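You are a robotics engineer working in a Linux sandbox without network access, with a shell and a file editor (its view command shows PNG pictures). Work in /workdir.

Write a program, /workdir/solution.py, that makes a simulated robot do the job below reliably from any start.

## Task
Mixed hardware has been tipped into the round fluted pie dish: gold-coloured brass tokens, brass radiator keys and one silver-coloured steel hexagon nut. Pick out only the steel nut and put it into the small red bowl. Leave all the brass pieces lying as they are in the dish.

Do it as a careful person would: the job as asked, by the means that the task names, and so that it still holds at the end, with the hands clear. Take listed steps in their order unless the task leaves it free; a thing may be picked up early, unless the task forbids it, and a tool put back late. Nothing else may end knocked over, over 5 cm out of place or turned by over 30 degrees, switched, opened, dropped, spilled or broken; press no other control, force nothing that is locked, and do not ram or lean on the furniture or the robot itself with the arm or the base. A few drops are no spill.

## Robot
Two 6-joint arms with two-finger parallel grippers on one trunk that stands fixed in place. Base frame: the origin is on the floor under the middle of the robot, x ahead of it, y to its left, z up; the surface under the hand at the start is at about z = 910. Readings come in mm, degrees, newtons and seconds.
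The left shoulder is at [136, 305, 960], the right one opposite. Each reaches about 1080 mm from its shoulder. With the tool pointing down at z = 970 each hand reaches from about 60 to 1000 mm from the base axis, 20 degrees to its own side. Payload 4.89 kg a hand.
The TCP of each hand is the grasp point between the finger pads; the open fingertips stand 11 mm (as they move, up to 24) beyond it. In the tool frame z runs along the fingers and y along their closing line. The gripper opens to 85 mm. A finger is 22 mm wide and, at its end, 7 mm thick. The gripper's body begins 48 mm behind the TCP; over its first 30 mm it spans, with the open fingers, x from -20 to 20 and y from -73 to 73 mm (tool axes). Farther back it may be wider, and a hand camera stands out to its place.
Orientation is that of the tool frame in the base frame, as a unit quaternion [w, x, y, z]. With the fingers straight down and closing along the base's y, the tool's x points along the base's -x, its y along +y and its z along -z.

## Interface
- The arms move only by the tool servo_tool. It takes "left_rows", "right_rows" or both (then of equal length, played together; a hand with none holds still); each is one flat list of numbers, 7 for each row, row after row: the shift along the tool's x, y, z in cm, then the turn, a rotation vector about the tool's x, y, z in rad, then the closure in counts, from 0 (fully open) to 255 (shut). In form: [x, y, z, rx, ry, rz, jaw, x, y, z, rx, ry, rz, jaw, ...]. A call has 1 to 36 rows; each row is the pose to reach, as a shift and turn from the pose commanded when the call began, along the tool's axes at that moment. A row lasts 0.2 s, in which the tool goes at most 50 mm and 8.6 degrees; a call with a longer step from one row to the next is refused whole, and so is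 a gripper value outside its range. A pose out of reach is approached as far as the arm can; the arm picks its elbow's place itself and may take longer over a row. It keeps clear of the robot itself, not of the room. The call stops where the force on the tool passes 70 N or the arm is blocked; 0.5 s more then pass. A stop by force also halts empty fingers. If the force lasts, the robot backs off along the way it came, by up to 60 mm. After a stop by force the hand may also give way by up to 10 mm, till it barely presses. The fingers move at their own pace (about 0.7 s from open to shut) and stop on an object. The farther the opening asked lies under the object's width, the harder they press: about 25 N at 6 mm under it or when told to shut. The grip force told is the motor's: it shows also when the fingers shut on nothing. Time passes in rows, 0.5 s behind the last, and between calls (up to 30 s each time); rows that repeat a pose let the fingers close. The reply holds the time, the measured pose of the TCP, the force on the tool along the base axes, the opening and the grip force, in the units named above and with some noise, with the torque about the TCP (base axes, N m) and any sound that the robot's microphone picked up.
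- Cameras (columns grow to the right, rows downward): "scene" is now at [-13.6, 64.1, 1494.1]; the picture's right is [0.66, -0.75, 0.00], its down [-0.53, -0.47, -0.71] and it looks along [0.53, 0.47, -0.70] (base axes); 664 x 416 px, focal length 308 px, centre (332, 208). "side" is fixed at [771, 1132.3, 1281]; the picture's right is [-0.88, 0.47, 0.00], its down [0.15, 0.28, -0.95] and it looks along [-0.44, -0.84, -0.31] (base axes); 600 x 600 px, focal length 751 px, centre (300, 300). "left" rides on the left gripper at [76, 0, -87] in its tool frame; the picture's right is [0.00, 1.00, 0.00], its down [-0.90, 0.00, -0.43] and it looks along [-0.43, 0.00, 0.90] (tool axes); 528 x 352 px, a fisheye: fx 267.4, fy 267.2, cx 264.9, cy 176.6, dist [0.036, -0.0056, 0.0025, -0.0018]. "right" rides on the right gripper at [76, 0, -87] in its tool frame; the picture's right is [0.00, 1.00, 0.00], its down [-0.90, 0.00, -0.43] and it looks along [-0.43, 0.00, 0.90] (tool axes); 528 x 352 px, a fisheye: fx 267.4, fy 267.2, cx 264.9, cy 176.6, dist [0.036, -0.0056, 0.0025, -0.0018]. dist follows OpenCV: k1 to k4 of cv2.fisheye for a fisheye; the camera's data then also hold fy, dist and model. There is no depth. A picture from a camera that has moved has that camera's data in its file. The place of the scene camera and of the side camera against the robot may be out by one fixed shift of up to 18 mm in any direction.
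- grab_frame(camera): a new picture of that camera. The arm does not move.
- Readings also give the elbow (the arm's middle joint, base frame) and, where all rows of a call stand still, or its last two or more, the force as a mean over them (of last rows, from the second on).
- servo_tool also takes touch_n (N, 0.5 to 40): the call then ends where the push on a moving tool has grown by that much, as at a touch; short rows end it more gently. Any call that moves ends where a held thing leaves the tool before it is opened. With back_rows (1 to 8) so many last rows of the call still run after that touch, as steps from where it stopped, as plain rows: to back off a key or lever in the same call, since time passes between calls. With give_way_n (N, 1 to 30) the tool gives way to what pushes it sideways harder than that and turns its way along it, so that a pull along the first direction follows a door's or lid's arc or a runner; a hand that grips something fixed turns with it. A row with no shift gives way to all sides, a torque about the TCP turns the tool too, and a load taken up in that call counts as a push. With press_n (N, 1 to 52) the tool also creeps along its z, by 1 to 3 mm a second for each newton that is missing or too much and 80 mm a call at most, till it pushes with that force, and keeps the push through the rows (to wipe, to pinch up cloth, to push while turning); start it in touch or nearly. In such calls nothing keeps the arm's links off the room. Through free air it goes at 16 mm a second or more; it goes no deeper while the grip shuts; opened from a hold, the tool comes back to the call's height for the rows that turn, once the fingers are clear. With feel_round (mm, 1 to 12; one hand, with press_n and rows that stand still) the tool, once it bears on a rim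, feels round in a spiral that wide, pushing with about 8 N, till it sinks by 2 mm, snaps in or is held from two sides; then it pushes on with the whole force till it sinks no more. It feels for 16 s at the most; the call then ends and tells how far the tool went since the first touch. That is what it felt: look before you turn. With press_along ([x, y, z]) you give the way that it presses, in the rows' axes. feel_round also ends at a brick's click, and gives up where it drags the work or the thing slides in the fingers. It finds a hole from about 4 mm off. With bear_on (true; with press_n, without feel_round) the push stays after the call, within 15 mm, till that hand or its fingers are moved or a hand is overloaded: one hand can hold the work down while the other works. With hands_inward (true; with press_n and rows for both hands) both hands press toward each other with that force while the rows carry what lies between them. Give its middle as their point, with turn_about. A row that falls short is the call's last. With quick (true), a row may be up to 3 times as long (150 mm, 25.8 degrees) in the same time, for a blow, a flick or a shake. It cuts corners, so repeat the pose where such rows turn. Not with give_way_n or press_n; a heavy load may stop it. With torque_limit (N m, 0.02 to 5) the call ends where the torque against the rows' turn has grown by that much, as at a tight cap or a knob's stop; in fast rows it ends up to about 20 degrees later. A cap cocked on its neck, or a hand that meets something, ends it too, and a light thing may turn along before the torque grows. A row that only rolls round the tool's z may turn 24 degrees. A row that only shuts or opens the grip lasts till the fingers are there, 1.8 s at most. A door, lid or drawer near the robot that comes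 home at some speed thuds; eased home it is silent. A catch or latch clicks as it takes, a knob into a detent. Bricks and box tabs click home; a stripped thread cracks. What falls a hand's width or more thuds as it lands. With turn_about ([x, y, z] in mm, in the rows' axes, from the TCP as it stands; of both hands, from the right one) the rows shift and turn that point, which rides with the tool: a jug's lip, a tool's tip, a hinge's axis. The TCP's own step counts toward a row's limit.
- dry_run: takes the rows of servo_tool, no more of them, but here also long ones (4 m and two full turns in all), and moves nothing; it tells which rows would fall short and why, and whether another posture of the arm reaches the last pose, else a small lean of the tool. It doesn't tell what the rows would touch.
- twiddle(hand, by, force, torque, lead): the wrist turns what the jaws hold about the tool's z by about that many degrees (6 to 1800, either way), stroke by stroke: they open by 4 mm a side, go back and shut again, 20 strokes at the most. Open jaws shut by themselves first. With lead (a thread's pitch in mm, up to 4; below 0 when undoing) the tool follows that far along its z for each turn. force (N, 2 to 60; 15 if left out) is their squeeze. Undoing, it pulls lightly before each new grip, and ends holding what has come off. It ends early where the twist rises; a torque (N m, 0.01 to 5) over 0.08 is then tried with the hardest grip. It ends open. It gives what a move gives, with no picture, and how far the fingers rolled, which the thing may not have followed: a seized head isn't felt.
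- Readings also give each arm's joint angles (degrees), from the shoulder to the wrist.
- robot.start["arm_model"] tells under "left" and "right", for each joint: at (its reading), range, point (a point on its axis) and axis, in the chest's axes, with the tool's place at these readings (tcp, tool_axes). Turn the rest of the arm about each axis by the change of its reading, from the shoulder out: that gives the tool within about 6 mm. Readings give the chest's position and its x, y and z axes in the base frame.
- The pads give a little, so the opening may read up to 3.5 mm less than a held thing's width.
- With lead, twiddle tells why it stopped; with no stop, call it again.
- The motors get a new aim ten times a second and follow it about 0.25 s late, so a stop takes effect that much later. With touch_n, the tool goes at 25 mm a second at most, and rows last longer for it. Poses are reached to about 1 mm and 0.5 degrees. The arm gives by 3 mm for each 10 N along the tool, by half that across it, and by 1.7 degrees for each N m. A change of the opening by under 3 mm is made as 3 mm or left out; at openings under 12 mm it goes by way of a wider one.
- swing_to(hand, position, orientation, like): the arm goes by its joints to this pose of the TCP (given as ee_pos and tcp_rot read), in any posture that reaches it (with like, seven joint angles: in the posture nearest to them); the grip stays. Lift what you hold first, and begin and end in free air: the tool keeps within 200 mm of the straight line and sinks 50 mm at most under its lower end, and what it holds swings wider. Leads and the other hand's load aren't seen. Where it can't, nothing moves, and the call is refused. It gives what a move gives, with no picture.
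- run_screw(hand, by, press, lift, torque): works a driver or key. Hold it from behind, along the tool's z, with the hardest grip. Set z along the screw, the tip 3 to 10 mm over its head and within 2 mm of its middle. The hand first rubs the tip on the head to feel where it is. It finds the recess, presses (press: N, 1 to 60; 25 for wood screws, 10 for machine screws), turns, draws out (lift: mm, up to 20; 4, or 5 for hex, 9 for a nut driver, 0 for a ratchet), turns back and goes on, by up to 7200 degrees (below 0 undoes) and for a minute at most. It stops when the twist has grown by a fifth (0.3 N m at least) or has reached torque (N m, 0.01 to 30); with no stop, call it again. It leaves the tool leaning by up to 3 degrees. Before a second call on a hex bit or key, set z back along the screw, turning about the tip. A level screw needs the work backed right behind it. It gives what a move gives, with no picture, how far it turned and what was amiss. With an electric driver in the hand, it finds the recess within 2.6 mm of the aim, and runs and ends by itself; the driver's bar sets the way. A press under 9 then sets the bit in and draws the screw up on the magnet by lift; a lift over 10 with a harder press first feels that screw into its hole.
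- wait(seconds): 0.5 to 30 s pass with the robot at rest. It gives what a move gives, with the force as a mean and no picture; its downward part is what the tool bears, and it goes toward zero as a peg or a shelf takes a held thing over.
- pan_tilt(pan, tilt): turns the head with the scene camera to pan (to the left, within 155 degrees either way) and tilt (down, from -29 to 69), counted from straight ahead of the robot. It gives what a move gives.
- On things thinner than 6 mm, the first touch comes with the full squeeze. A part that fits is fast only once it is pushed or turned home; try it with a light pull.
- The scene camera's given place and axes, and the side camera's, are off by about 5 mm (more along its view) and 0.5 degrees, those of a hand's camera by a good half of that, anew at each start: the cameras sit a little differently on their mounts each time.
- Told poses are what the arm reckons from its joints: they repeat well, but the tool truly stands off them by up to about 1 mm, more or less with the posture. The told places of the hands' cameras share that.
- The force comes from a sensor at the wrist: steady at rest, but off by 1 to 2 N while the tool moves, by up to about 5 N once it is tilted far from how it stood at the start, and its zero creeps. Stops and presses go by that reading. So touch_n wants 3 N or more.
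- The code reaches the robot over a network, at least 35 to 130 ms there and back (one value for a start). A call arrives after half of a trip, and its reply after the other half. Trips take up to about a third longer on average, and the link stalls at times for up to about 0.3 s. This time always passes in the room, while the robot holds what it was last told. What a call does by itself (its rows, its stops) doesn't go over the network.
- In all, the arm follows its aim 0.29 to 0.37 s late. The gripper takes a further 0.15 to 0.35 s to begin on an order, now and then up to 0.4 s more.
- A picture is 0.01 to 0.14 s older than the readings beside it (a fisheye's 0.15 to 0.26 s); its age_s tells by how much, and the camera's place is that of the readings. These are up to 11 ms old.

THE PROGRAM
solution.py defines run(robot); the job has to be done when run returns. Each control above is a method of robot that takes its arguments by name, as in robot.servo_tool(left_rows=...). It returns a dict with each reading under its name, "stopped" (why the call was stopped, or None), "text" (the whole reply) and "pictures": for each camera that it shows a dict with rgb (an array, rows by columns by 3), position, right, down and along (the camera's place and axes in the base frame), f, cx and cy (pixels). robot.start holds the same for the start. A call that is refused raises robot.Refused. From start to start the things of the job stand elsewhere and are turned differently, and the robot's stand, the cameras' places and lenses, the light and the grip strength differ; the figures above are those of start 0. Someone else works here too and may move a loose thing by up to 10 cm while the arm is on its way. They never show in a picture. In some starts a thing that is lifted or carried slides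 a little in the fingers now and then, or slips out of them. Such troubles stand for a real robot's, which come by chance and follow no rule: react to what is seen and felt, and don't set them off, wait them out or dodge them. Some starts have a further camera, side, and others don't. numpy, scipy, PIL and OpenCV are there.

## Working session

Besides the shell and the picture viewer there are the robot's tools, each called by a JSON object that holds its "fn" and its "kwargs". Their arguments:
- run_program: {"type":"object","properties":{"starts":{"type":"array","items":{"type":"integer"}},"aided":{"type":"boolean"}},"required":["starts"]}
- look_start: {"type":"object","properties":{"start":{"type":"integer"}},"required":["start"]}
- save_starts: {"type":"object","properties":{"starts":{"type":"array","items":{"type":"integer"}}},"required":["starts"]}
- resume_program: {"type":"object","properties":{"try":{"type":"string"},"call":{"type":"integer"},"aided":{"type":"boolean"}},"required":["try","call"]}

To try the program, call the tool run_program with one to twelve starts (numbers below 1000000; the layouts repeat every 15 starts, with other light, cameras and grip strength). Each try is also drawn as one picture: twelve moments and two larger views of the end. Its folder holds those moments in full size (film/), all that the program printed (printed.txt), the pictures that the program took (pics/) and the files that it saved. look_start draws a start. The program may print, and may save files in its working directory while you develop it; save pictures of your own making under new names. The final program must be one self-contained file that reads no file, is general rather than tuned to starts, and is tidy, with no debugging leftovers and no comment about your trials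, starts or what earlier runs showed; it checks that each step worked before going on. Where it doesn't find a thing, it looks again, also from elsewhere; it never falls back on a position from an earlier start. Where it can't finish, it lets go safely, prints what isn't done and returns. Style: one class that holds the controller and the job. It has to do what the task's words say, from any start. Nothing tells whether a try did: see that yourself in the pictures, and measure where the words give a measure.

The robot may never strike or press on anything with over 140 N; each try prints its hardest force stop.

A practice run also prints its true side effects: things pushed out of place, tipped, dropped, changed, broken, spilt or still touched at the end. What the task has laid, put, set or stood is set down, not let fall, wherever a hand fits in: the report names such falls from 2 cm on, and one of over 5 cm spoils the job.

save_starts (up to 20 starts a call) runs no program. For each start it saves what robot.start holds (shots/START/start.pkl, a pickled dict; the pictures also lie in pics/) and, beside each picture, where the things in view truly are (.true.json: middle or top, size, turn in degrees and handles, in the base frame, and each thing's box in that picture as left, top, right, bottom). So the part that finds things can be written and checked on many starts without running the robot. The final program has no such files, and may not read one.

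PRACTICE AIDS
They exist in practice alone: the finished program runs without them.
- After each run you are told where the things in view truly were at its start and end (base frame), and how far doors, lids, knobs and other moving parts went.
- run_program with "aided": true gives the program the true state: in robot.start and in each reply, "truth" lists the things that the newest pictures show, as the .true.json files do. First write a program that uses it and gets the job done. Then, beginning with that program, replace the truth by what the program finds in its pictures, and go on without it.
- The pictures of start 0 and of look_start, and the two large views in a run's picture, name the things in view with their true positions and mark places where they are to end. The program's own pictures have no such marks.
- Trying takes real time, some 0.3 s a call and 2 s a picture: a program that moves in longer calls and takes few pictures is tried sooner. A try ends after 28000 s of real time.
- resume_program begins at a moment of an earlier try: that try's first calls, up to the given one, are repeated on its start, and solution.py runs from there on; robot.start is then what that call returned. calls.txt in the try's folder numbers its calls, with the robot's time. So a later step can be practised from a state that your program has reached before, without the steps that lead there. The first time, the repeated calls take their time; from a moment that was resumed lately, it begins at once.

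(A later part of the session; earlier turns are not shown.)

View /workdir/s.png

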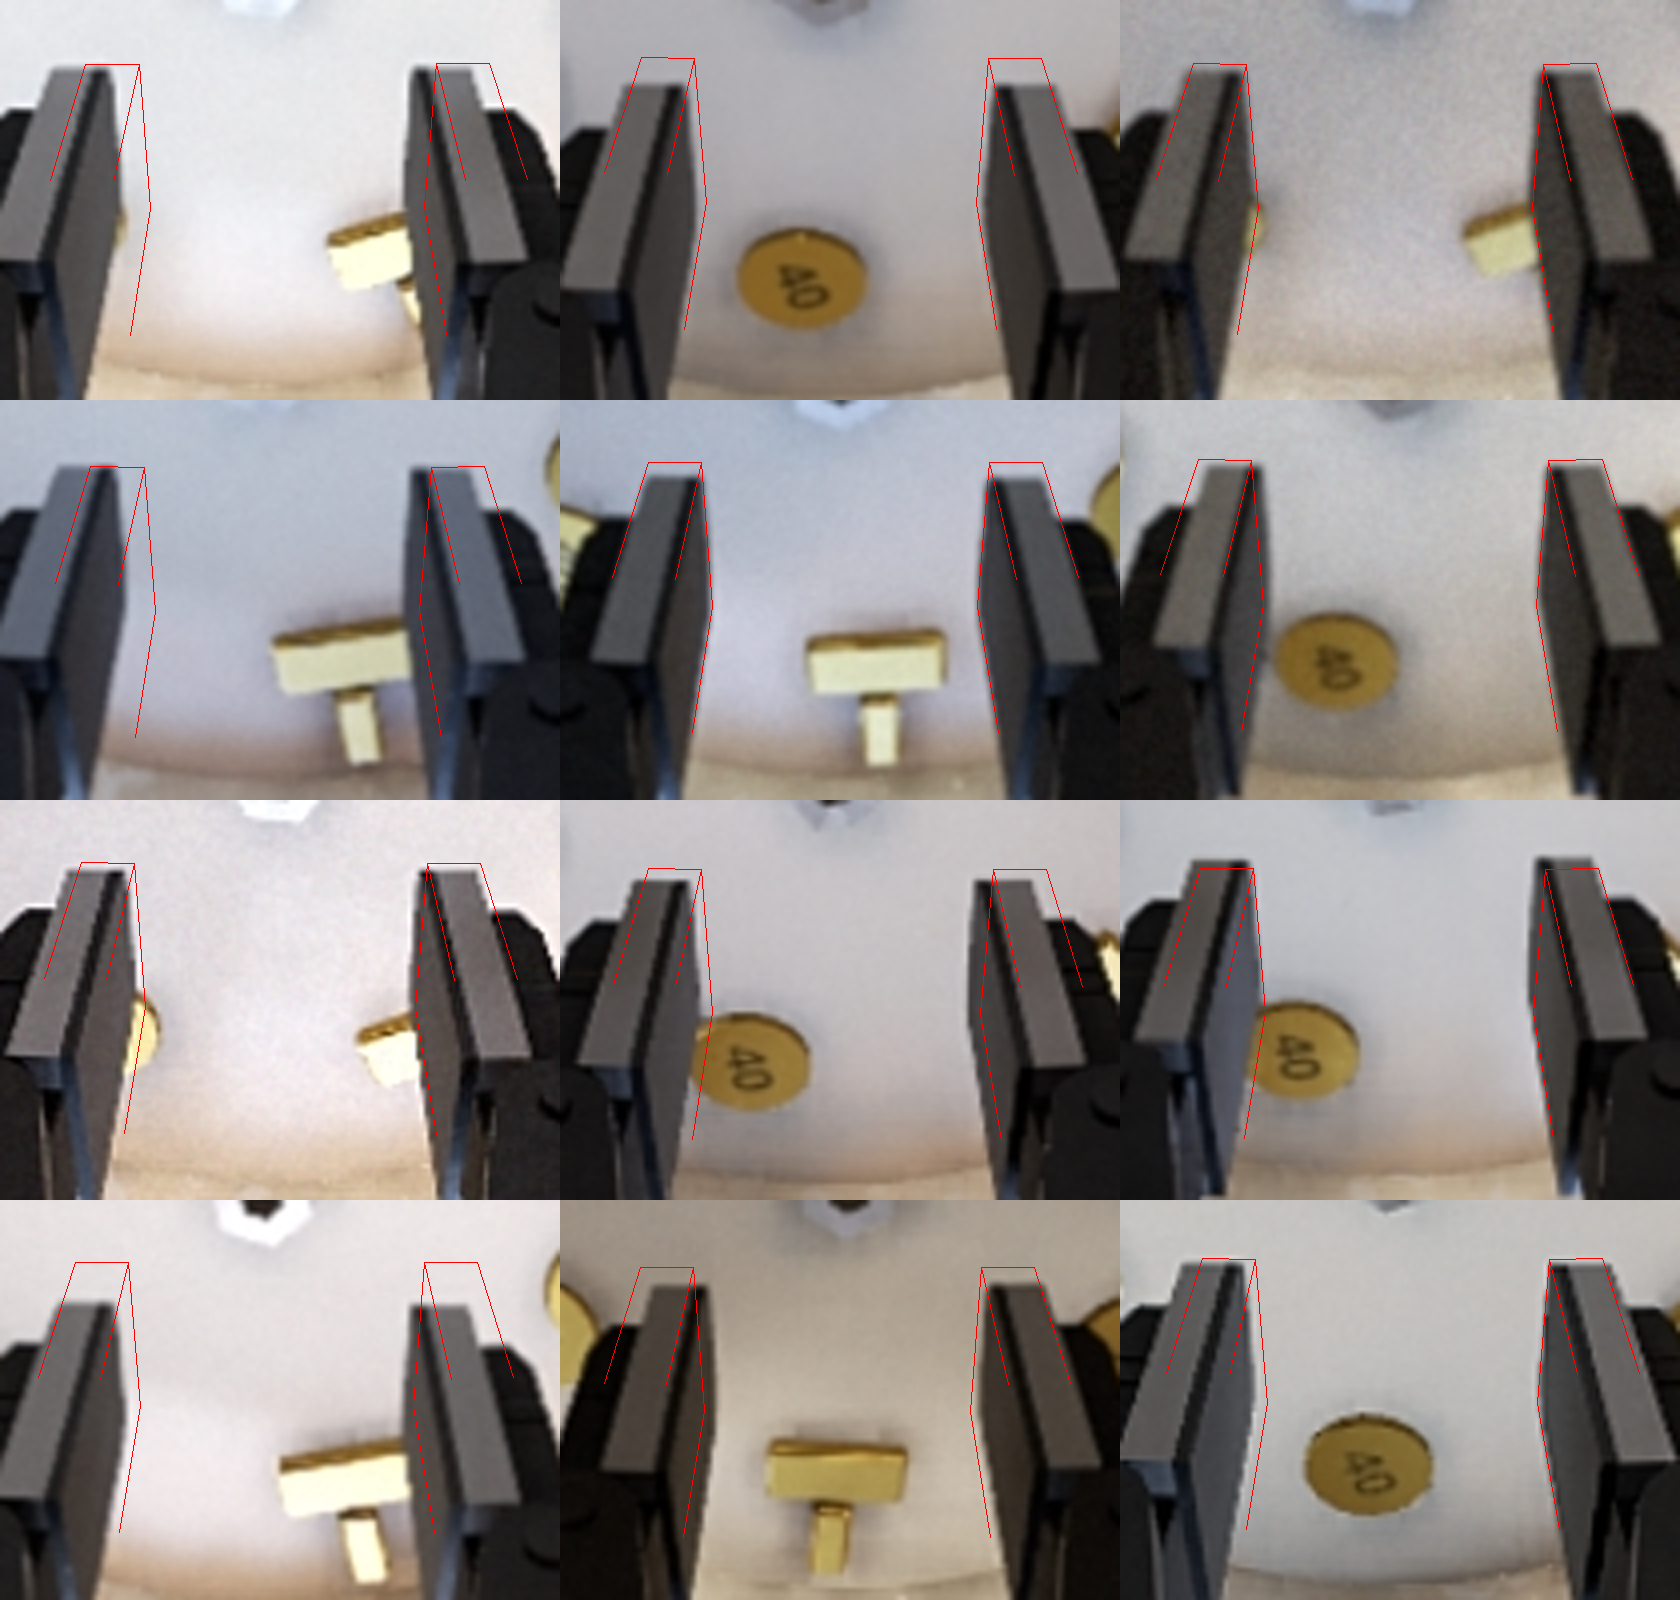

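Create /workdir/core.py:
```python
"""Pick the steel nut out of the pie dish and set it down in the red bowl.

Lengths are in mm and angles in degrees, in the base frame. A hand's pose is the
point midway between its fingertips, a yaw, and a lean about the closing line
(positive: the fingers point away from the hand camera).
"""
import itertools

import cv2
import numpy as np
from scipy.spatial.transform import Rotation

WORKTOP = 910.0
NUT_HEIGHT = 6.5
NUT_WIDTHS = (12.0, 19.5)
TOKEN_HEIGHT = 3.0
# The wall is the middle line of a vessel's side, as (radius, height) points.
DISH = {"floor": WORKTOP + 7, "rim": WORKTOP + 45, "radius": 124.0, "foot": 104.0,
        "wall": [(102.0, WORKTOP + 5), (123.0, WORKTOP + 43)]}
BOWL = {"floor": WORKTOP + 4, "rim": WORKTOP + 41, "radius": 50.0, "foot": 38.0,
        "wall": [(34.0, WORKTOP + 3), (44.0, WORKTOP + 20), (48.0, WORKTOP + 39)]}
HALF_WALL = 3.0
TRAVEL_HEIGHT = DISH["rim"] + 12

TIPS = 24.0             # the fingertips beyond the TCP, with the jaws nearly shut
HALF_PAD = 11.0
PAD_THICKNESS = 7.0
FULL_OPENING = 85.0
RELEASE_OPENING = 28.0
HAND_LENGTH = 242.0     # from the wrist to the TCP
WRIST_OFFSET = 134.0    # of the wrist, out of the arm's plane
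WRIST_LINK = 100.0
ARM_SPAN = 800.0        # upper arm and forearm, with the elbow still bent
UP = np.array([0.0, 0.0, 1.0])


class NutPicker:
    """The controller and the job."""

    def __init__(self, robot):
        self.robot = robot
        self.state = robot.start
        self.hand = "left"
        self.jaws = {"left": 0, "right": 0}
        self.mounts = {hand: self.camera_mount(hand) for hand in self.jaws}
        self.camera_error = None
        self.dish = None
        self.bowl = None
        self.grasp = None

    # ------------------------------------------------------------------ motion

    @staticmethod
    def axes(yaw, lean):
        """The tool's axes, as columns."""
        turn = Rotation.from_euler("ZY", [yaw, -lean], degrees=True)
        return turn.as_matrix() @ np.diag([-1.0, 1.0, -1.0])

    @staticmethod
    def finger_length(opening):
        """How far the fingertips stand beyond the TCP."""
        return np.interp(opening, [17, 29, 42, FULL_OPENING], [24.8, 24.2, 22.5, 11.0])

    def pose(self, hand=None):
        """The measured place of the fingertips and the tool's axes."""
        hand = hand or self.hand
        w, x, y, z = self.state[hand + "_tcp_rot"]
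        axes = Rotation.from_quat([x, y, z, w]).as_matrix()
        return np.array(self.state[hand + "_ee_pos"]) + TIPS * axes[:, 2], axes

    def opening(self, hand=None):
        return self.state[(hand or self.hand) + "_opening"]

    def holding(self):
        return (self.jaws[self.hand] == 255
                and NUT_WIDTHS[0] < self.opening() < NUT_WIDTHS[1])

    def play(self, hand, rows, **options):
        """Send rows (shift in cm, turn in rad); True unless the call was stopped."""
        flat = [float(value) for row in rows for value in (*row, self.jaws[hand])]
        self.state = self.robot.servo_tool(**{hand + "_rows": flat}, **options)
        return not self.state["stopped"]

    def set_jaws(self, opening):
        self.jaws[self.hand] = round(255 * (1 - opening / FULL_OPENING))
        self.play(self.hand, [np.zeros(6)] * 2)

    def move(self, tips, axes=None, step=40.0, hand=None):
        """Go along a straight line, by step mm a row; True on arrival."""
        hand = hand or self.hand
        for _ in range(3):
            here, now = self.pose(hand)
            axes = now if axes is None else axes
            shift = now.T @ (tips - TIPS * axes[:, 2] - here + TIPS * now[:, 2])
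            turn = Rotation.from_matrix(now.T @ axes).as_rotvec()
            count = int(max(np.linalg.norm(shift) / step, np.linalg.norm(turn) / 0.12)) + 1
            parts = np.minimum(np.arange(1, count + 2) / count, 1.0)[:36]
            if not self.play(hand, np.outer(parts, np.r_[shift / 10, turn])):
                return False
            if np.linalg.norm(self.pose(hand)[0] - tips) < 4:
                return True
        return False

    def go(self, tips, axes=None, step=40.0, hand=None):
        """A move that only the loss of the nut may cut short; True on arrival."""
        held = self.holding()
        if self.move(tips, axes, step, hand):
            return True
        if held:
            self.set_jaws(0)
            if not self.holding() or self.move(tips, axes, step, hand):
                return self.holding()
        raise RuntimeError(f"the arm did not get there ({self.state['stopped']})")

    def rise(self):
        """Back out along the fingers until they are above both rims."""
        tips, axes = self.pose()
        missing = TRAVEL_HEIGHT - self.lowest(tips, axes)
        return missing < 2 or self.go(tips + axes[:, 2] * missing / axes[2, 2], step=20)

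    def touch_down(self, tips):
        """Feel along the fingers' line towards tips; the height touched, or None."""
        here, axes = self.pose()
        shift = axes.T @ (tips - here)
        far = shift[2]
        depths = np.r_[np.linspace(0, far - 9, 11)[1:], far + np.arange(-7.5, 12, 1.5)]
        aside = np.outer(np.minimum(depths / (0.3 * far), 1.0), shift[:2])
        rows = np.c_[aside / 10, depths / 10, np.zeros((len(depths), 3))]
        if self.play(self.hand, rows, touch_n=4):
            return None
        return self.lowest(*self.pose())

    @staticmethod
    def lowest(tips, axes):
        """The height of the fingers' lowest corner."""
        return tips[2] - HALF_PAD * abs(axes[2, 0])

    # ---------------------------------------------------------------- planning

    def shoulder(self, hand=None):
        point = self.robot.start["arm_model"][hand or self.hand]["point"][0]
        return np.array(self.state["chest position"]) + point @ np.array(self.state["chest axes"])

    def heading(self, place):
        x, y = place[:2] - self.shoulder()[:2]
        return np.degrees(np.arctan2(y, x))

    def reaches(self, tips, axes):
        wrist = tips - (TIPS + HAND_LENGTH) * axes[:, 2] - self.shoulder()
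        out = np.linalg.norm(wrist[:2])
        if out < 1.5 * WRIST_OFFSET:
            return False
        lean = np.arctan2(axes[:2, 2] @ wrist[:2] / out, -axes[2, 2])
        span = np.hypot(np.sqrt(out ** 2 - WRIST_OFFSET ** 2) - WRIST_LINK * np.cos(lean),
                        wrist[2] - WRIST_LINK * np.sin(lean))
        return span < ARM_SPAN

    @staticmethod
    def hand_points(opening):
        """Points on the hand's outside, in its axes, from between the fingertips."""
        half = opening / 2
        heights = np.arange(0.0, 80.0, 4.0)
        widths = np.interp(heights, [0, 8, 12, 38, 72],
                           [half + PAD_THICKNESS, half + PAD_THICKNESS, half + 13, half + 22, 64])
        depths = np.interp(heights, [38, 42], [HALF_PAD, 20])
        fingers = [(x * depth, side * y, -height)
                   for height, width, depth in zip(heights, widths, depths)
                   for x in (-1, 0, 1) for y in (half, width) for side in (-1, 1)]
        camera = itertools.product((58, 76, 94), (-20, 0, 20), (-94, -112, -130))
        housing = itertools.product((-68, -45), (-25, 0, 25), (-98, -130))
        return np.array([*fingers, *camera, *housing], float)

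    def room_around(self, points):
        """The least distance from the points to the dish's and the bowl's wall."""
        room = np.inf
        for vessel, centre in ((DISH, self.dish), (BOWL, self.bowl)):
            if centre is None:
                continue
            flat = np.c_[np.linalg.norm(points[:, :2] - centre, axis=1), points[:, 2]]
            wall = np.array(vessel["wall"])
            for start, side in zip(wall, np.diff(wall, axis=0)):
                along = np.clip((flat - start) @ side / (side @ side), 0, 1)
                gaps = np.linalg.norm(flat - start - along[:, None] * side, axis=1)
                room = min(room, gaps.min() - HALF_WALL)
        return room

    def plan(self, spot, openings, brass_room=None):
        """The best way to stand the fingers round a spot, clear of walls and brass."""
        heading = self.heading(spot)
        hands = {opening: self.hand_points(opening) for opening in openings}
        best = None
        for turn, lean in itertools.product(range(-100, 101, 10), range(-30, 36, 5)):
            axes = self.axes(heading + turn, lean)
            ahead = -self.axes(heading + turn, 0)[:, 0]
            slope = np.sin(np.radians(lean))
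            for opening, offset in itertools.product(openings, (0, -3, 3, -6, 6)):
                gap = HALF_PAD * abs(slope) - offset * slope
                cost = (abs(turn) / 60 + abs(lean) / 8 + gap + (offset / 4) ** 2
                        + (max(openings) - opening) / 5)
                if best and cost >= best["cost"]:
                    continue
                tips = spot + offset * ahead + HALF_PAD * abs(slope) * UP
                hover = tips + axes[:, 2] * (TRAVEL_HEIGHT - spot[2]) / axes[2, 2]
                if not (self.reaches(tips, axes) and self.reaches(hover, axes)):
                    continue
                points = tips + hands[opening] @ axes.T
                walls = self.room_around(points)
                if walls < 0:
                    continue
                brass = brass_room(offset * ahead, axes, opening) if brass_room else np.inf
                cost += 0.5 * max(0, 6 - walls) ** 2 + 0.4 * max(0, 6 - brass) ** 2
                if not best or cost < best["cost"]:
                    best = {"cost": cost, "spot": spot, "tips": tips, "hover": hover,
                            "axes": axes, "opening": opening, "crowded": brass < 0}
        return best

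    # ---------------------------------------------------------------- pictures

    @staticmethod
    def camera_axes(picture):
        return np.column_stack([picture["right"], picture["down"], picture["along"]])

    def camera_mount(self, hand):
        """A hand camera's place (from the TCP) and axes in the tool's axes."""
        picture = self.robot.start["pictures"][hand]
        axes = self.pose(hand)[1]
        place = picture["position"] - np.array(self.state[hand + "_ee_pos"])
        return axes.T @ place, axes.T @ self.camera_axes(picture)

    def adopt(self, camera, reply):
        """A reply's picture; that of a hand also tells where the fingers were."""
        picture = dict(reply["pictures"][camera])
        if camera in self.mounts:
            place, axes = self.mounts[camera]
            tool = self.camera_axes(picture) @ axes.T
            picture.update(tool=tool, tcp=picture["position"] - tool @ place,
                           opening=self.opening(camera))
            if camera == self.hand and self.camera_error is not None:
                picture["position"] = picture["position"] + tool @ self.camera_error
        return picture

    def snap(self, camera=None):
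        camera = camera or self.hand
        return self.adopt(camera, self.robot.grab_frame(camera=camera))

    def sample(self, picture, points):
        """The colours at a 2-D array of points, and which of these are in the frame."""
        x, y, z = np.moveaxis((points - picture["position"]) @ self.camera_axes(picture), -1, 0)
        if picture.get("model") == "fisheye":
            radius = np.hypot(x, y) + 1e-9
            angle = np.arctan2(radius, z)
            scale = angle * np.polyval([*picture["dist"][::-1], 1], angle ** 2) / radius
        else:
            scale = 1 / np.maximum(z, 1.0)
        column = picture["cx"] + picture["f"] * x * scale
        row = picture["cy"] + picture.get("fy", picture["f"]) * y * scale
        height, width = picture["rgb"].shape[:2]
        framed = (z > 0) & (column > 1) & (column < width - 2) & (row > 1) & (row < height - 2)
        colours = cv2.remap(np.asarray(picture["rgb"], np.float32), column.astype(np.float32),
                            row.astype(np.float32), cv2.INTER_LINEAR)
        return colours, framed

    def behind_fingers(self, picture, points):
        """Which of the points the camera's own gripper hides."""
        hidden = np.zeros(points.shape[:-1], bool)
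        if "tool" not in picture:
            return hidden
        eye = (picture["position"] - picture["tcp"]) @ picture["tool"]
        rays = (points - picture["position"]) @ picture["tool"]
        half = picture["opening"] / 2
        for face in (HALF_PAD, -HALF_PAD):
            part = (face - eye[0]) / np.minimum(rays[..., 0], -1e-6)
            aside = np.abs(eye[1] + part * rays[..., 1])
            back = self.finger_length(2 * half) - eye[2] - part * rays[..., 2]
            finger = (back > -4) & (aside > half - 3) & (aside < half + 11 + 0.7 * back)
            hidden |= (part < 1) & (finger | (back > 58))
        return hidden

    def top_view(self, picture, centre, half, height, step):
        """A level square round centre as if seen from above: colours, seen, places."""
        ticks = np.arange(-half, half + step / 2, step)
        x, y = np.meshgrid(centre[0] + ticks, centre[1] + ticks, indexing="ij")
        points = np.dstack([x, y, np.full_like(x, height)])
        colours, framed = self.sample(picture, points)
        return colours, framed & ~self.behind_fingers(picture, points), points[..., :2]

    @staticmethod
    def ring(image, radius, count):
        """For each pixel, the values at count places on a circle round it."""
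        angles = np.arange(count) * 2 * np.pi / count
        return np.array([cv2.warpAffine(image, np.array([[1, 0, -radius * np.sin(angle)],
                                                         [0, 1, -radius * np.cos(angle)]]),
                                        image.shape[1::-1]) for angle in angles])

    @staticmethod
    def blur(image, sigma):
        return cv2.GaussianBlur(image.astype(np.float32), (0, 0), sigma)

    @staticmethod
    def redness(colours):
        red, green, blue = np.moveaxis(colours, -1, 0)
        return np.clip((red - green - np.abs(green - blue)) / (red + 15) * 2.5 - 0.4, 0, 1)

    def brassiness(self, colours, step):
        """How much yellower than their surroundings small patches are."""
        red, green, blue = np.moveaxis(self.blur(colours, 1.0), -1, 0)
        yellow = (np.minimum(red, green) - blue) / (red + 10)
        size = int(40 / step) | 1
        return cv2.morphologyEx(yellow, cv2.MORPH_TOPHAT, np.ones((size, size), np.uint8))

    def rim_scores(self, picture, vessel, centre, half, step):
        """For each place round centre, how well a rim of that vessel fits there."""
        colours, seen, places = self.top_view(picture, centre, half + vessel["radius"] + 4 * step,
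                                              vessel["rim"], step)
        angles = np.arange(32) * 2 * np.pi / 32
        inner, outer = vessel["radius"] / step - 2.5, vessel["radius"] / step + 2.5
        seen = seen.astype(np.float32)
        used = (self.ring(seen, inner, 32) > 0.99) & (self.ring(seen, outer, 32) > 0.99)
        if vessel is DISH:
            shade = self.blur(np.log(colours.min(axis=2) + 10), 1.2) * 2.5
        else:
            shade = self.blur(self.redness(colours), 1.2) * 2.5
            # Seen aslant, the near rim has the red outside of the bowl beyond it.
            slant = (picture["position"][:2] - places) / (picture["position"][2] - vessel["rim"])
            used &= np.moveaxis(slant @ [np.cos(angles), np.sin(angles)], -1, 0) < 0.25
        edges = np.tanh(self.ring(shade, inner, 32) - self.ring(shade, outer, 32))
        scores = (edges * used).sum(axis=0) / np.maximum(used.sum(axis=0), 14)
        return scores, places

    def find_rim(self, picture, vessel, near, within):
        """The middle of a vessel that stands about there, or None."""
        for step, half in ((4.0, within), (1.5, 8.0)):
            scores, places = self.rim_scores(picture, vessel, near, half, step)
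            scores[np.abs(places - near).max(axis=2) > half] = -1
            near = places[np.unravel_index(scores.argmax(), scores.shape)]
        return near if scores.max() > 0.4 else None

    def holds_brass(self, picture, centre):
        """Whether brass pieces lie on the floor of a dish that stands there."""
        colours, seen, places = self.top_view(picture, centre, 130, DISH["floor"], 2.0)
        floor = seen & (np.linalg.norm(places - centre, axis=2) < 90)
        return ((self.brassiness(colours, 2.0) > 0.12) & floor).sum() > 60

    def sightings(self, picture, vessel):
        """The places within reach that look like that vessel: (score, middle) pairs."""
        scores, places = self.rim_scores(picture, vessel, (450.0, 0.0), 1000, 6.0)
        peaks = (scores > 0.4) & (scores == cv2.dilate(scores.astype(np.float32),
                                                       np.ones((25, 25))).astype(scores.dtype))
        peaks &= np.linalg.norm(places, axis=2) < 1200
        found = list(zip(scores[peaks], places[peaks]))
        if vessel is DISH:
            return [pair for pair in found if self.holds_brass(picture, pair[1])]
        return found

    def nut_scores(self, picture, near, within, floor):
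        """For each place, how much it looks like a grey ring with a dark hole."""
        step = 0.5 if within < 50 else 1.0
        colours, seen, places = self.top_view(picture, near, within + 8, floor + NUT_HEIGHT, step)
        face = self.ring(self.blur(colours, 0.6 / step), 5.5 / step, 12)
        greys = face.mean(axis=3) + 10
        hole = self.blur(colours.mean(axis=2), 1.2 / step) + 10
        colour = face.mean(axis=0)
        tint = np.ptp(colour, axis=2) / (colour.max(axis=2) + 10)
        scores = (greys.min(axis=0) - hole - greys.std(axis=0)) / greys.mean(axis=0)
        scores -= 2 * np.maximum(tint - 0.2, 0)
        scores[~seen | (np.linalg.norm(places - near[:2], axis=2) > within)] = -1
        return scores, places

    def find_nut(self, picture, near, within, floor):
        """The spot under the middle of the nut, or None."""
        scores, places = self.nut_scores(picture, near, within, floor)
        if scores.max() < 0.28:
            return None
        return np.r_[places[np.unravel_index(scores.argmax(), scores.shape)], floor]

    def brass_map(self, picture, nut):
        """A function that tells the room between the brass and the closing fingers."""
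        colours, _, places = self.top_view(picture, nut, 70, nut[2] + TOKEN_HEIGHT, 1.0)
        brass = ((self.brassiness(colours, 1.0) > 0.12)
                 & (np.linalg.norm(places - self.dish, axis=2) < DISH["foot"] - 4)
                 & (np.linalg.norm(places - nut[:2], axis=2) > 9))
        brass = cv2.morphologyEx(brass.astype(np.uint8), cv2.MORPH_OPEN, np.ones((3, 3)))
        pieces = places[brass > 0] - nut[:2]

        def room(offset, axes, opening):
            if not len(pieces):
                return np.inf
            across = axes[:2, 1]
            local = (pieces - offset[:2]) @ np.array([[-across[1], across[0]], across]).T
            beyond = np.abs(local) - [HALF_PAD, opening / 2 + PAD_THICKNESS]
            return beyond.max(axis=1).min()
        return room

    def calibrate(self, picture):
        """Find how far the hand camera is off from where the fingertips show in it."""
        half, end = picture["opening"] / 2, self.finger_length(picture["opening"])
        ticks = np.arange(-7, 7.1, 0.25)
        shifts = np.array([(x, y, 0) for x in ticks for y in ticks])
        contrasts = []
        for side in (-1, 1):
            front = [(HALF_PAD, side * (half + y), end) for y in np.linspace(1.5, 5.5, 5)]
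            inner = [(x, side * half, end) for x in np.linspace(-9, 9, 7)]
            for edge, outward in ((front, [0, 0, 1.5]), (inner, [0, -side, 0])):
                points = shifts[:, None] + np.array(edge)
                light, dark = (self.sample(picture, picture["tcp"] + place @ picture["tool"].T)[0]
                               .mean(axis=(1, 2)) for place in (points + outward, points - outward))
                contrasts.append((light - dark) / 255)
        contrasts = np.array(contrasts)
        best = contrasts.sum(axis=0).argmax()
        if contrasts[:, best].min() > 0.1:
            self.camera_error = -shifts[best]
            picture["position"] = picture["position"] + picture["tool"] @ self.camera_error

    # --------------------------------------------------------------------- job

    def views(self):
        """Pictures of the room: those of the start, then from a turning head and hands."""
        yield [self.adopt(camera, self.robot.start) for camera in ("scene", "left", "right")]
        for pan in (0, 45, -45):
            self.state = self.robot.pan_tilt(pan=pan, tilt=42)
            yield [self.snap("scene")]
        for hand in self.jaws:
            tips, axes = self.pose(hand)
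            for yaw in (-35, 35):
                tilted = self.axes(yaw, 15)
                self.go(tips + HAND_LENGTH / 2 * (tilted[:, 2] - axes[:, 2]), tilted, hand=hand)
                yield [self.snap(hand)]
            self.go(tips, axes, hand=hand)

    @staticmethod
    def agreed(sightings):
        """The place that the sightings speak for most, or None."""
        groups = [[(score, place) for score, place in sightings
                   if np.linalg.norm(place - middle) < 50] for _, middle in sightings]
        best = max(groups, key=lambda group: sum(score for score, _ in group), default=[])
        if sum(score for score, _ in best) < 0.55:
            return None
        return np.average([place for _, place in best], axis=0,
                          weights=[score for score, _ in best])

    def survey(self):
        """Find the dish and the bowl, choose the hand and draw the other one back."""
        dishes, bowls = [], []
        for pictures in self.views():
            for picture in pictures:
                dishes += self.sightings(picture, DISH)
                bowls += self.sightings(picture, BOWL)
            self.dish, self.bowl = self.agreed(dishes), self.agreed(bowls)
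            if self.dish is not None and self.bowl is not None:
                break
        else:
            raise RuntimeError(f"the {'dish' if self.dish is None else 'bowl'} was not found")
        self.hand, idle = sorted(self.jaws, key=lambda hand: max(
            np.linalg.norm(place - self.shoulder(hand)[:2]) for place in (self.dish, self.bowl)))
        tips = self.pose(idle)[0]
        out = np.linalg.norm(tips[:2])
        if out > 400:
            self.go(np.r_[tips[:2] * 360 / out, tips[2]], hand=idle)

    def look_at(self, place, turn=0, distance=160):
        """Point the fingers at a place from above and take a picture, if it is in reach."""
        self.rise()
        for lean in range(0, 41, 2):
            axes = self.axes(self.heading(place) + turn, lean)
            tips = np.r_[place[:2], DISH["floor"]] - distance * axes[:, 2]
            if self.reaches(tips, axes):
                self.go(tips, axes)
                picture = self.snap()
                self.track_vessels(picture)
                return picture
        return None

    def track_vessels(self, picture):
        """Bring the places of the dish and the bowl up to date where they show well."""
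        below = picture["tcp"] + picture["tool"][:, 2] * (
            WORKTOP - picture["tcp"][2]) / picture["tool"][2, 2]
        for name, vessel in (("dish", DISH), ("bowl", BOWL)):
            known = getattr(self, name)
            if np.linalg.norm(known - below[:2]) < 200:
                found = self.find_rim(picture, vessel, known, 120)
                setattr(self, name, known if found is None else found)

    def floor_at(self, place):
        for vessel, centre in ((DISH, self.dish), (BOWL, self.bowl)):
            if np.linalg.norm(place[:2] - centre) < vessel["foot"]:
                return vessel["floor"]
        return WORKTOP

    def in_bowl(self, nut):
        return np.linalg.norm(nut[:2] - self.bowl) < BOWL["foot"]

    def search(self, expected):
        """Look for the nut, first where it is expected; its spot and a picture of it."""
        self.rise()
        self.set_jaws(FULL_OPENING)
        for turn in (0, 60, -60):
            looked = []
            for place in (expected, self.dish, self.bowl, (self.dish + self.bowl) / 2):
                if any(np.linalg.norm(place[:2] - other) < 40 for other in looked):
                    continue
                looked.append(place[:2])
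                picture = self.look_at(place, turn)
                nut = picture and self.find_nut(picture, place, 170, BOWL["floor"])
                if nut is None:
                    continue
                if np.linalg.norm(nut[:2] - place[:2]) > 40:
                    closer = self.look_at(nut, distance=130)
                    if closer and self.find_nut(closer, nut, 15, nut[2]) is not None:
                        picture = closer
                nut = self.find_nut(picture, nut, 15, self.floor_at(nut))
                if nut is not None:
                    return nut, picture
        raise RuntimeError("the nut is nowhere to be seen")

    def pick(self, nut, picture):
        """Take the nut by its sides and lift it; True if it is in the fingers."""
        grasp = self.plan(nut, (34.0, 28.0, 24.0), self.brass_map(picture, nut))
        if grasp is None:
            raise RuntimeError("the fingers cannot get at the nut")
        self.set_jaws(grasp["opening"])
        self.go(grasp["hover"], grasp["axes"])
        for _ in range(3):
            picture = self.snap()
            if self.camera_error is None:
                self.calibrate(picture)
            nut = self.find_nut(picture, nut, 14, nut[2])
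            if nut is None:
                return False
            tips = grasp["tips"] + nut - grasp["spot"]
            floor = self.touch_down(tips)
            if floor is None:
                return False
            if abs(floor - nut[2]) > TOKEN_HEIGHT + 2:
                nut[2] = floor
            seen = self.find_nut(self.snap(), nut, 20, nut[2])
            if seen is None:
                return False
            if np.linalg.norm(seen - nut) < 4:
                break
            nut = seen
            self.rise()
        else:
            return False
        self.grasp = {**grasp, "spot": nut, "tips": tips}
        # The fingers lengthen as they shut, and must pass over any token in their way.
        lift = self.finger_length(0) - self.finger_length(grasp["opening"])
        if grasp["crowded"]:
            lift += np.clip(nut[2] + TOKEN_HEIGHT - floor, 0, TOKEN_HEIGHT) + 0.3
        self.go(self.pose()[0] + lift * UP)
        self.set_jaws(0)
        if not self.holding():
            self.set_jaws(grasp["opening"])
            return False
        return self.rise() and self.holding()

    def over_bowl(self):
        """Carry the nut to just above the bowl; the plan to set it down, None if it is lost."""
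        for distance in (0, 0, 0, 110, 0, 0, 160, 0, 0):
            if distance:
                self.look_at(self.bowl, distance=distance)
                continue
            spot = np.r_[self.bowl, BOWL["floor"]]
            plan = self.plan(spot, (RELEASE_OPENING,))
            if plan is None:
                raise RuntimeError("the hand cannot get into the bowl")
            if not self.holding() or not self.go(plan["hover"], plan["axes"], step=25):
                return None
            found = self.find_rim(self.snap(), BOWL, self.bowl, 120)
            if found is not None:
                self.bowl = found
                if np.linalg.norm(found - spot[:2]) < 8:
                    return {**plan, "tips": plan["tips"] + np.r_[found - spot[:2], 0]}
        raise RuntimeError("the bowl is not to be found under the hand")

    def inside_bowl(self):
        """Whether the bowl's red wall still stands round the fingers."""
        picture = self.snap()
        angles = np.linspace(0, 2 * np.pi, 48, endpoint=False)
        wall = self.bowl + (BOWL["radius"] - 9) * np.c_[np.cos(angles), np.sin(angles)]
        points = np.c_[wall, np.full(len(wall), BOWL["rim"])][None]
        colours, framed = self.sample(picture, points)
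        seen = framed & ~self.behind_fingers(picture, points)
        return (self.redness(colours)[seen] > 0.2).mean() > 0.65

    def place(self):
        """Set the nut down on the bowl's floor; True if it was let go there."""
        for _ in range(4):
            plan = self.over_bowl()
            if plan is None:
                return False
            floor = self.touch_down(plan["tips"])
            if not self.holding():
                return False
            if floor is not None and floor < BOWL["floor"] + 10 and self.inside_bowl():
                self.set_jaws(RELEASE_OPENING)
                return True
            self.rise()
        raise RuntimeError("the nut could not be lowered onto the bowl's floor")

    def do_job(self):
        self.survey()
        expected = self.dish
        for _ in range(8):
            nut, picture = self.search(expected)
            if self.in_bowl(nut):
                return
            if self.pick(nut, picture) and self.place():
                expected = self.bowl
            else:
                expected = self.pose()[0]
        raise RuntimeError("the nut could not be brought to the bowl")

    def let_go(self):
        """Put a nut that is still held back where it was taken, and clear the hand."""
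        self.rise()
        if self.holding():
            self.go(self.grasp["hover"], self.grasp["axes"], step=25)
            self.touch_down(self.grasp["tips"])
            self.set_jaws(self.grasp["opening"])
            self.rise()

    def run(self):
        try:
            self.do_job()
            print("Done: the nut lies in the red bowl.")
        except (RuntimeError, self.robot.Refused) as trouble:
            print(f"Not done: the nut is not known to be in the red bowl, as {trouble}.")
            try:
                self.let_go()
            except (RuntimeError, self.robot.Refused) as further:
                print(f"The hand could not be cleared either: {further}.")


def run(robot):
    NutPicker(robot).run()
```

```text
New file created successfully at /workdir/core.py
```

```bash
cd /workdir; cat > t3.py <<'E'
import pickle,glob,json,numpy as np,time,sys,types,os
import core
from core import *
def truth(i):
    T={}
    for f in glob.glob(f'shots/{i}/pics/*.true.json'):
        for t in json.load(open(f))['things']:T[t['name']]=t
    return T
for i in sorted(int(d) for d in os.listdir('shots')):
    if len(sys.argv)>1 and i<int(sys.argv[1]): continue
    s=pickle.load(open(f'shots/{i}/start.pkl','rb'));T=truth(i)
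    n=NutPicker(types.SimpleNamespace(start=s));t0=time.time();out=f'{i:3d}'
    for v,name in((DISH,'hex nut'),(BOWL,'dip bowl')):
        c=np.array(T[name]['centre'][:2]);al=[];out+=' |'
        for cam in('scene','left','right'):
            S=n.sightings(n.adopt(cam,s),v);al+=S
            for sc,p in S:
                d=np.linalg.norm(p-c)
                out+=f' {cam[0]}{sc:.2f}' if d<40 else f' [{cam[0]}{sc:.2f} {p.round()}]'
        a=n.agreed(al);out+=' => '+('NONE' if a is None else '%.0f'%np.linalg.norm(a-c))
    print(out,'%.1fs'%(time.time()-t0))
E
python t3.py
```

```text
  0 | s0.41 [s0.44 [742. 322.]] [s0.41 [964. 160.]] [s0.52 [1132. -152.]] [s0.40 [1132.  262.]] [l0.43 [478. 520.]] [r0.45 [ 700. -140.]] [r0.51 [784. 658.]] [r0.52 [946. 178.]] => 527 | => NONE 0.5s
  1 | s0.89 [s0.46 [ 880. -176.]] [s0.50 [ 994. -206.]] [s0.56 [1126.  124.]] l0.84 => 15 | => NONE 0.4s
  2 | s0.55 [s0.41 [664.  10.]] [s0.52 [ 712. -458.]] [s0.47 [1084. -416.]] r0.84 => 9 | l0.96 => 9 0.4s
  3 | s0.61 [s0.41 [ 766. -380.]] [s0.44 [ 838. -206.]] [s0.41 [1030. -230.]] => 27 | l0.95 => 5 0.4s
  4 | s0.85 [s0.44 [ 706. -428.]] [s0.45 [1054. -416.]] r0.87 => 2 | [s0.40 [1128.  -96.]] => NONE 0.4s
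  5 | s0.67 [s0.50 [ 766. -422.]] [l0.44 [904. -92.]] => 30 | => NONE 0.4s
  6 | s0.62 [s0.59 [ 886. -182.]] [s0.54 [ 988. -668.]] [s0.44 [1066. -206.]] => 27 | => NONE 0.4s
  7 | s0.65 [s0.41 [ 784. -338.]] [s0.49 [ 874. -176.]] => 10 | => NONE 0.4s
  8 | s0.56 [s0.46 [ 922. -626.]] [s0.52 [1150.  220.]] l0.85 => 17 | r0.79 => 19 0.4s
  9 | s0.69 [s0.40 [ 760. -374.]] [s0.42 [ 796. -644.]] [s0.41 [ 856. -212.]] [r0.52 [ 778. -638.]] => 540 | l0.95 => 3 0.4s
 10 | [s0.65 [ 874. -752.]] [s0.50 [1078.  262.]] [l0.42 [700.  28.]] => 695 | => NONE 0.4s
 11 | [s0.62 [  4. 436.]] s0.45 [s0.40 [652.  -2.]] [s0.44 [ 748. -362.]] [s0.43 [ 826. -662.]] [s0.50 [ 838. -206.]] [s0.56 [ 958. -698.]] [s0.41 [1078. -410.]] [s0.53 [1096. -218.]] l0.82 [r0.66 [ 784. -638.]] => 11 | => NONE 0.4s
 12 | [s0.66 [ 16. 490.]] s0.63 [s0.43 [ 772. -332.]] [s0.54 [ 886. -164.]] [s0.59 [ 946. -560.]] [s0.43 [ 970. -338.]] [s0.44 [1078. -188.]] [l0.57 [706.  70.]] => 878 | => NONE 0.4s
 13 | s0.51 [s0.46 [ 994. -326.]] => NONE | => NONE 0.4s
 14 | [s0.42 [ 718. -314.]] s0.76 [s0.52 [ 934. -146.]] l0.95 [r0.69 [ 856. -560.]] => 11 | => NONE 0.4s
 15 | [s0.53 [166. 406.]] [s0.42 [184. 550.]] s0.45 [s0.52 [754. 316.]] [s0.46 [1024.  508.]] [l0.52 [796. 772.]] r0.73 => 15 | => NONE 0.4s
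 16 | [s0.50 [ 604. -302.]] s0.70 [s0.65 [ 952. -170.]] [s0.57 [ 988. -656.]] [s0.52 [1168. -230.]] [l0.43 [ 400. -128.]] => 35 | l0.62 => 11 0.4s
 17 | s0.58 [s0.42 [670.  -2.]] [s0.53 [ 808. -356.]] [s0.44 [880. -92.]] [s0.46 [940. 376.]] [s0.56 [1078. -218.]] [s0.46 [1102.  112.]] [l0.58 [682.  28.]] => 139 | => NONE 0.4s
 18 | s0.60 [s0.45 [ 760. -560.]] [s0.44 [ 814. -644.]] [s0.44 [ 832. -428.]] [s0.41 [ 898. -158.]] [s0.48 [994. 298.]] [s0.58 [1078.  142.]] => 39 | => NONE 0.4s
 19 | s0.54 [s0.43 [ 796. -638.]] [s0.43 [1048. -164.]] [r0.62 [ 358. -602.]] => 560 | => NONE 0.4s
```

```bash
cd /workdir; python - <<'E'
s=open('core.py').read()
s=s.replace("""        return scores, places

    def find_rim""","""        return scores.astype(np.float32), places

    def find_rim""")
s=s.replace("""        peaks = (scores > 0.4) & (scores == cv2.dilate(scores.astype(np.float32),
                                                       np.ones((25, 25))).astype(scores.dtype))
""","""        peaks = (scores > 0.4) & (scores == cv2.dilate(scores, np.ones((25, 25))))
""")
open('core.py','w').write(s)
E
python t3.py | sed -E 's/ \[[slr]0\.4[0-9] \[[^]]*\]\]//g'
```

```text
  0 | s0.41 [s0.52 [1132. -152.]] l0.80 r0.80 [r0.51 [784. 658.]] [r0.58 [ 862. -140.]] [r0.52 [946. 178.]] => 7 | l0.98 => 4 0.5s
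  1 | s0.89 [s0.50 [ 994. -206.]] [s0.56 [1126.  124.]] l0.84 r0.94 => 7 | s0.93 l0.93 => 5 0.4s
  2 | s0.55 [s0.52 [ 712. -458.]] l0.95 r0.84 => 5 | s0.96 l0.96 => 9 0.4s
  3 | s0.61 l0.95 r0.77 => 10 | s0.94 l0.95 => 12 0.4s
  4 | s0.85 l0.98 r0.87 => 4 | s0.95 => 9 0.4s
  5 | s0.67 [s0.50 [ 766. -422.]] l0.88 r0.75 => 13 | s0.96 l0.94 r0.78 => 7 0.4s
  6 | s0.62 [s0.59 [ 886. -182.]] [s0.54 [ 988. -668.]] l0.94 r0.73 => 11 | s0.92 [l0.64 [870. 138.]] => 14 0.4s
  7 | s0.65 [s0.51 [ 808. -602.]] [s0.76 [ 934. -686.]] l0.95 r0.80 => 5 | s0.94 l0.96 => 4 0.4s
  8 | s0.56 [s0.52 [1150.  220.]] l0.85 r0.77 => 14 | s0.95 l0.95 r0.79 => 14 0.4s
  9 | [s0.53 [ 352. -632.]] s0.69 l0.93 [r0.58 [ 352. -584.]] r0.86 [r0.52 [ 778. -638.]] => 3 | s0.94 l0.95 => 2 0.4s
 10 | [s0.70 [ 10. 436.]] [s0.65 [ 874. -752.]] [s0.50 [1078.  262.]] [r0.57 [ 478. -668.]] [r0.75 [652. -26.]] => 65 | s0.95 [l0.71 [870.  36.]] => 22 0.4s
 11 | [s0.62 [  4. 436.]] [s0.60 [ 526. -782.]] s0.45 [s0.50 [ 838. -206.]] [s0.56 [ 958. -698.]] [s0.53 [1096. -218.]] l0.82 [l0.62 [676.  -2.]] [r0.65 [ 364. -614.]] r0.81 [r0.66 [ 784. -638.]] [r0.62 [ 856. -776.]] => 7 | s0.95 l0.96 => 7 0.4s
 12 | [s0.66 [ 16. 490.]] s0.63 [s0.54 [ 886. -164.]] [s0.59 [ 946. -560.]] l0.96 [l0.57 [706.  70.]] [r0.56 [ 370. -560.]] r0.81 [r0.61 [ 844. -656.]] => 7 | s0.95 l0.96 => 11 0.4s
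 13 | s0.51 l0.93 r0.72 => 4 | s0.95 l0.87 => 10 0.4s
 14 | s0.76 [s0.52 [ 934. -146.]] l0.95 [l0.55 [748.  76.]] r0.88 [r0.69 [ 856. -560.]] => 9 | s0.93 l0.96 r0.46 => 1 0.4s
 15 | [s0.53 [166. 406.]] [s0.54 [370. 160.]] s0.45 [s0.52 [754. 316.]] l0.79 [l0.52 [796. 772.]] r0.73 => 10 | l0.97 => 4 0.4s
 16 | [s0.50 [ 604. -302.]] s0.70 [s0.65 [ 952. -170.]] [s0.57 [ 988. -656.]] [s0.52 [1168. -230.]] l0.87 [r0.56 [ 436. -626.]] [r0.56 [ 526. -710.]] r0.68 => 10 | s0.94 l0.62 => 13 0.4s
 17 | s0.58 [s0.53 [ 808. -356.]] [s0.53 [ 940. -722.]] [s0.56 [1078. -218.]] l0.93 [l0.58 [682.  28.]] [l0.50 [838. 370.]] [l0.50 [856. 274.]] [r0.65 [ 352. -584.]] r0.64 [r0.56 [ 784. -632.]] => 7 | s0.95 l0.96 => 5 0.4s
 18 | s0.60 [s0.58 [1078.  142.]] l0.56 [l0.60 [688.  22.]] [r0.58 [ 382. -638.]] r0.87 [r0.61 [ 784. -638.]] => 10 | s0.94 l0.80 => 34 0.4s
 19 | s0.54 l0.94 [r0.62 [ 358. -602.]] r0.74 [r0.60 [ 784. -644.]] => 12 | s0.66 [l0.64 [894. 240.]] => 28 0.4s
```

{"fn": "save_starts", "kwargs": {"starts": [20,21,22,23,24,25,26,27,28,29,30,31,32,33,34,35,36,37,38,45]}}

```text
shots/20: start.pkl, pics/000_scene.true.json, pics/000_right.true.json, pics/000_left.true.json, pics/000_side.true.json
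shots/21: start.pkl, pics/000_scene.true.json, pics/000_right.true.json, pics/000_left.true.json, pics/000_side.true.json
shots/22: start.pkl, pics/000_scene.true.json, pics/000_right.true.json, pics/000_left.true.json, pics/000_side.true.json
shots/23: start.pkl, pics/000_scene.true.json, pics/000_right.true.json, pics/000_left.true.json, pics/000_side.true.json
shots/24: start.pkl, pics/000_scene.true.json, pics/000_right.true.json, pics/000_left.true.json, pics/000_side.true.json
shots/25: start.pkl, pics/000_scene.true.json, pics/000_right.true.json, pics/000_left.true.json, pics/000_side.true.json
shots/26: start.pkl, pics/000_scene.true.json, pics/000_right.true.json, pics/000_left.true.json, pics/000_side.true.json
shots/27: start.pkl, pics/000_scene.true.json, pics/000_right.true.json, pics/000_left.true.json, pics/000_side.true.json
shots/28: start.pkl, pics/000_scene.true.json, pics/000_right.true.json, pics/000_left.true.json, pics/000_side.true.json
shots/29: start.pkl, pics/000_scene.true.json, pics/000_right.true.json, pics/000_left.true.json, pics/000_side.true.json
shots/30: start.pkl, pics/000_scene.true.json, pics/000_right.true.json, pics/000_left.true.json, pics/000_side.true.json
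shots/31: start.pkl, pics/000_scene.true.json, pics/000_right.true.json, pics/000_left.true.json, pics/000_side.true.json
shots/32: start.pkl, pics/000_scene.true.json, pics/000_right.true.json, pics/000_left.true.json, pics/000_side.true.json
shots/33: start.pkl, pics/000_scene.true.json, pics/000_right.true.json, pics/000_left.true.json, pics/000_side.true.json
shots/34: start.pkl, pics/000_scene.true.json, pics/000_right.true.json, pics/000_left.true.json, pics/000_side.true.json
shots/35: start.pkl, pics/000_scene.true.json, pics/000_right.true.json, pics/000_left.true.json, pics/000_side.true.json
shots/36: start.pkl, pics/000_scene.true.json, pics/000_right.true.json, pics/000_left.true.json, pics/000_side.true.json
shots/37: start.pkl, pics/000_scene.true.json, pics/000_right.true.json, pics/000_left.true.json, pics/000_side.true.json
shots/38: start.pkl, pics/000_scene.true.json, pics/000_right.true.json, pics/000_left.true.json, pics/000_side.true.json
shots/45: start.pkl, pics/000_scene.true.json, pics/000_right.true.json, pics/000_left.true.json, pics/000_side.true.json
```

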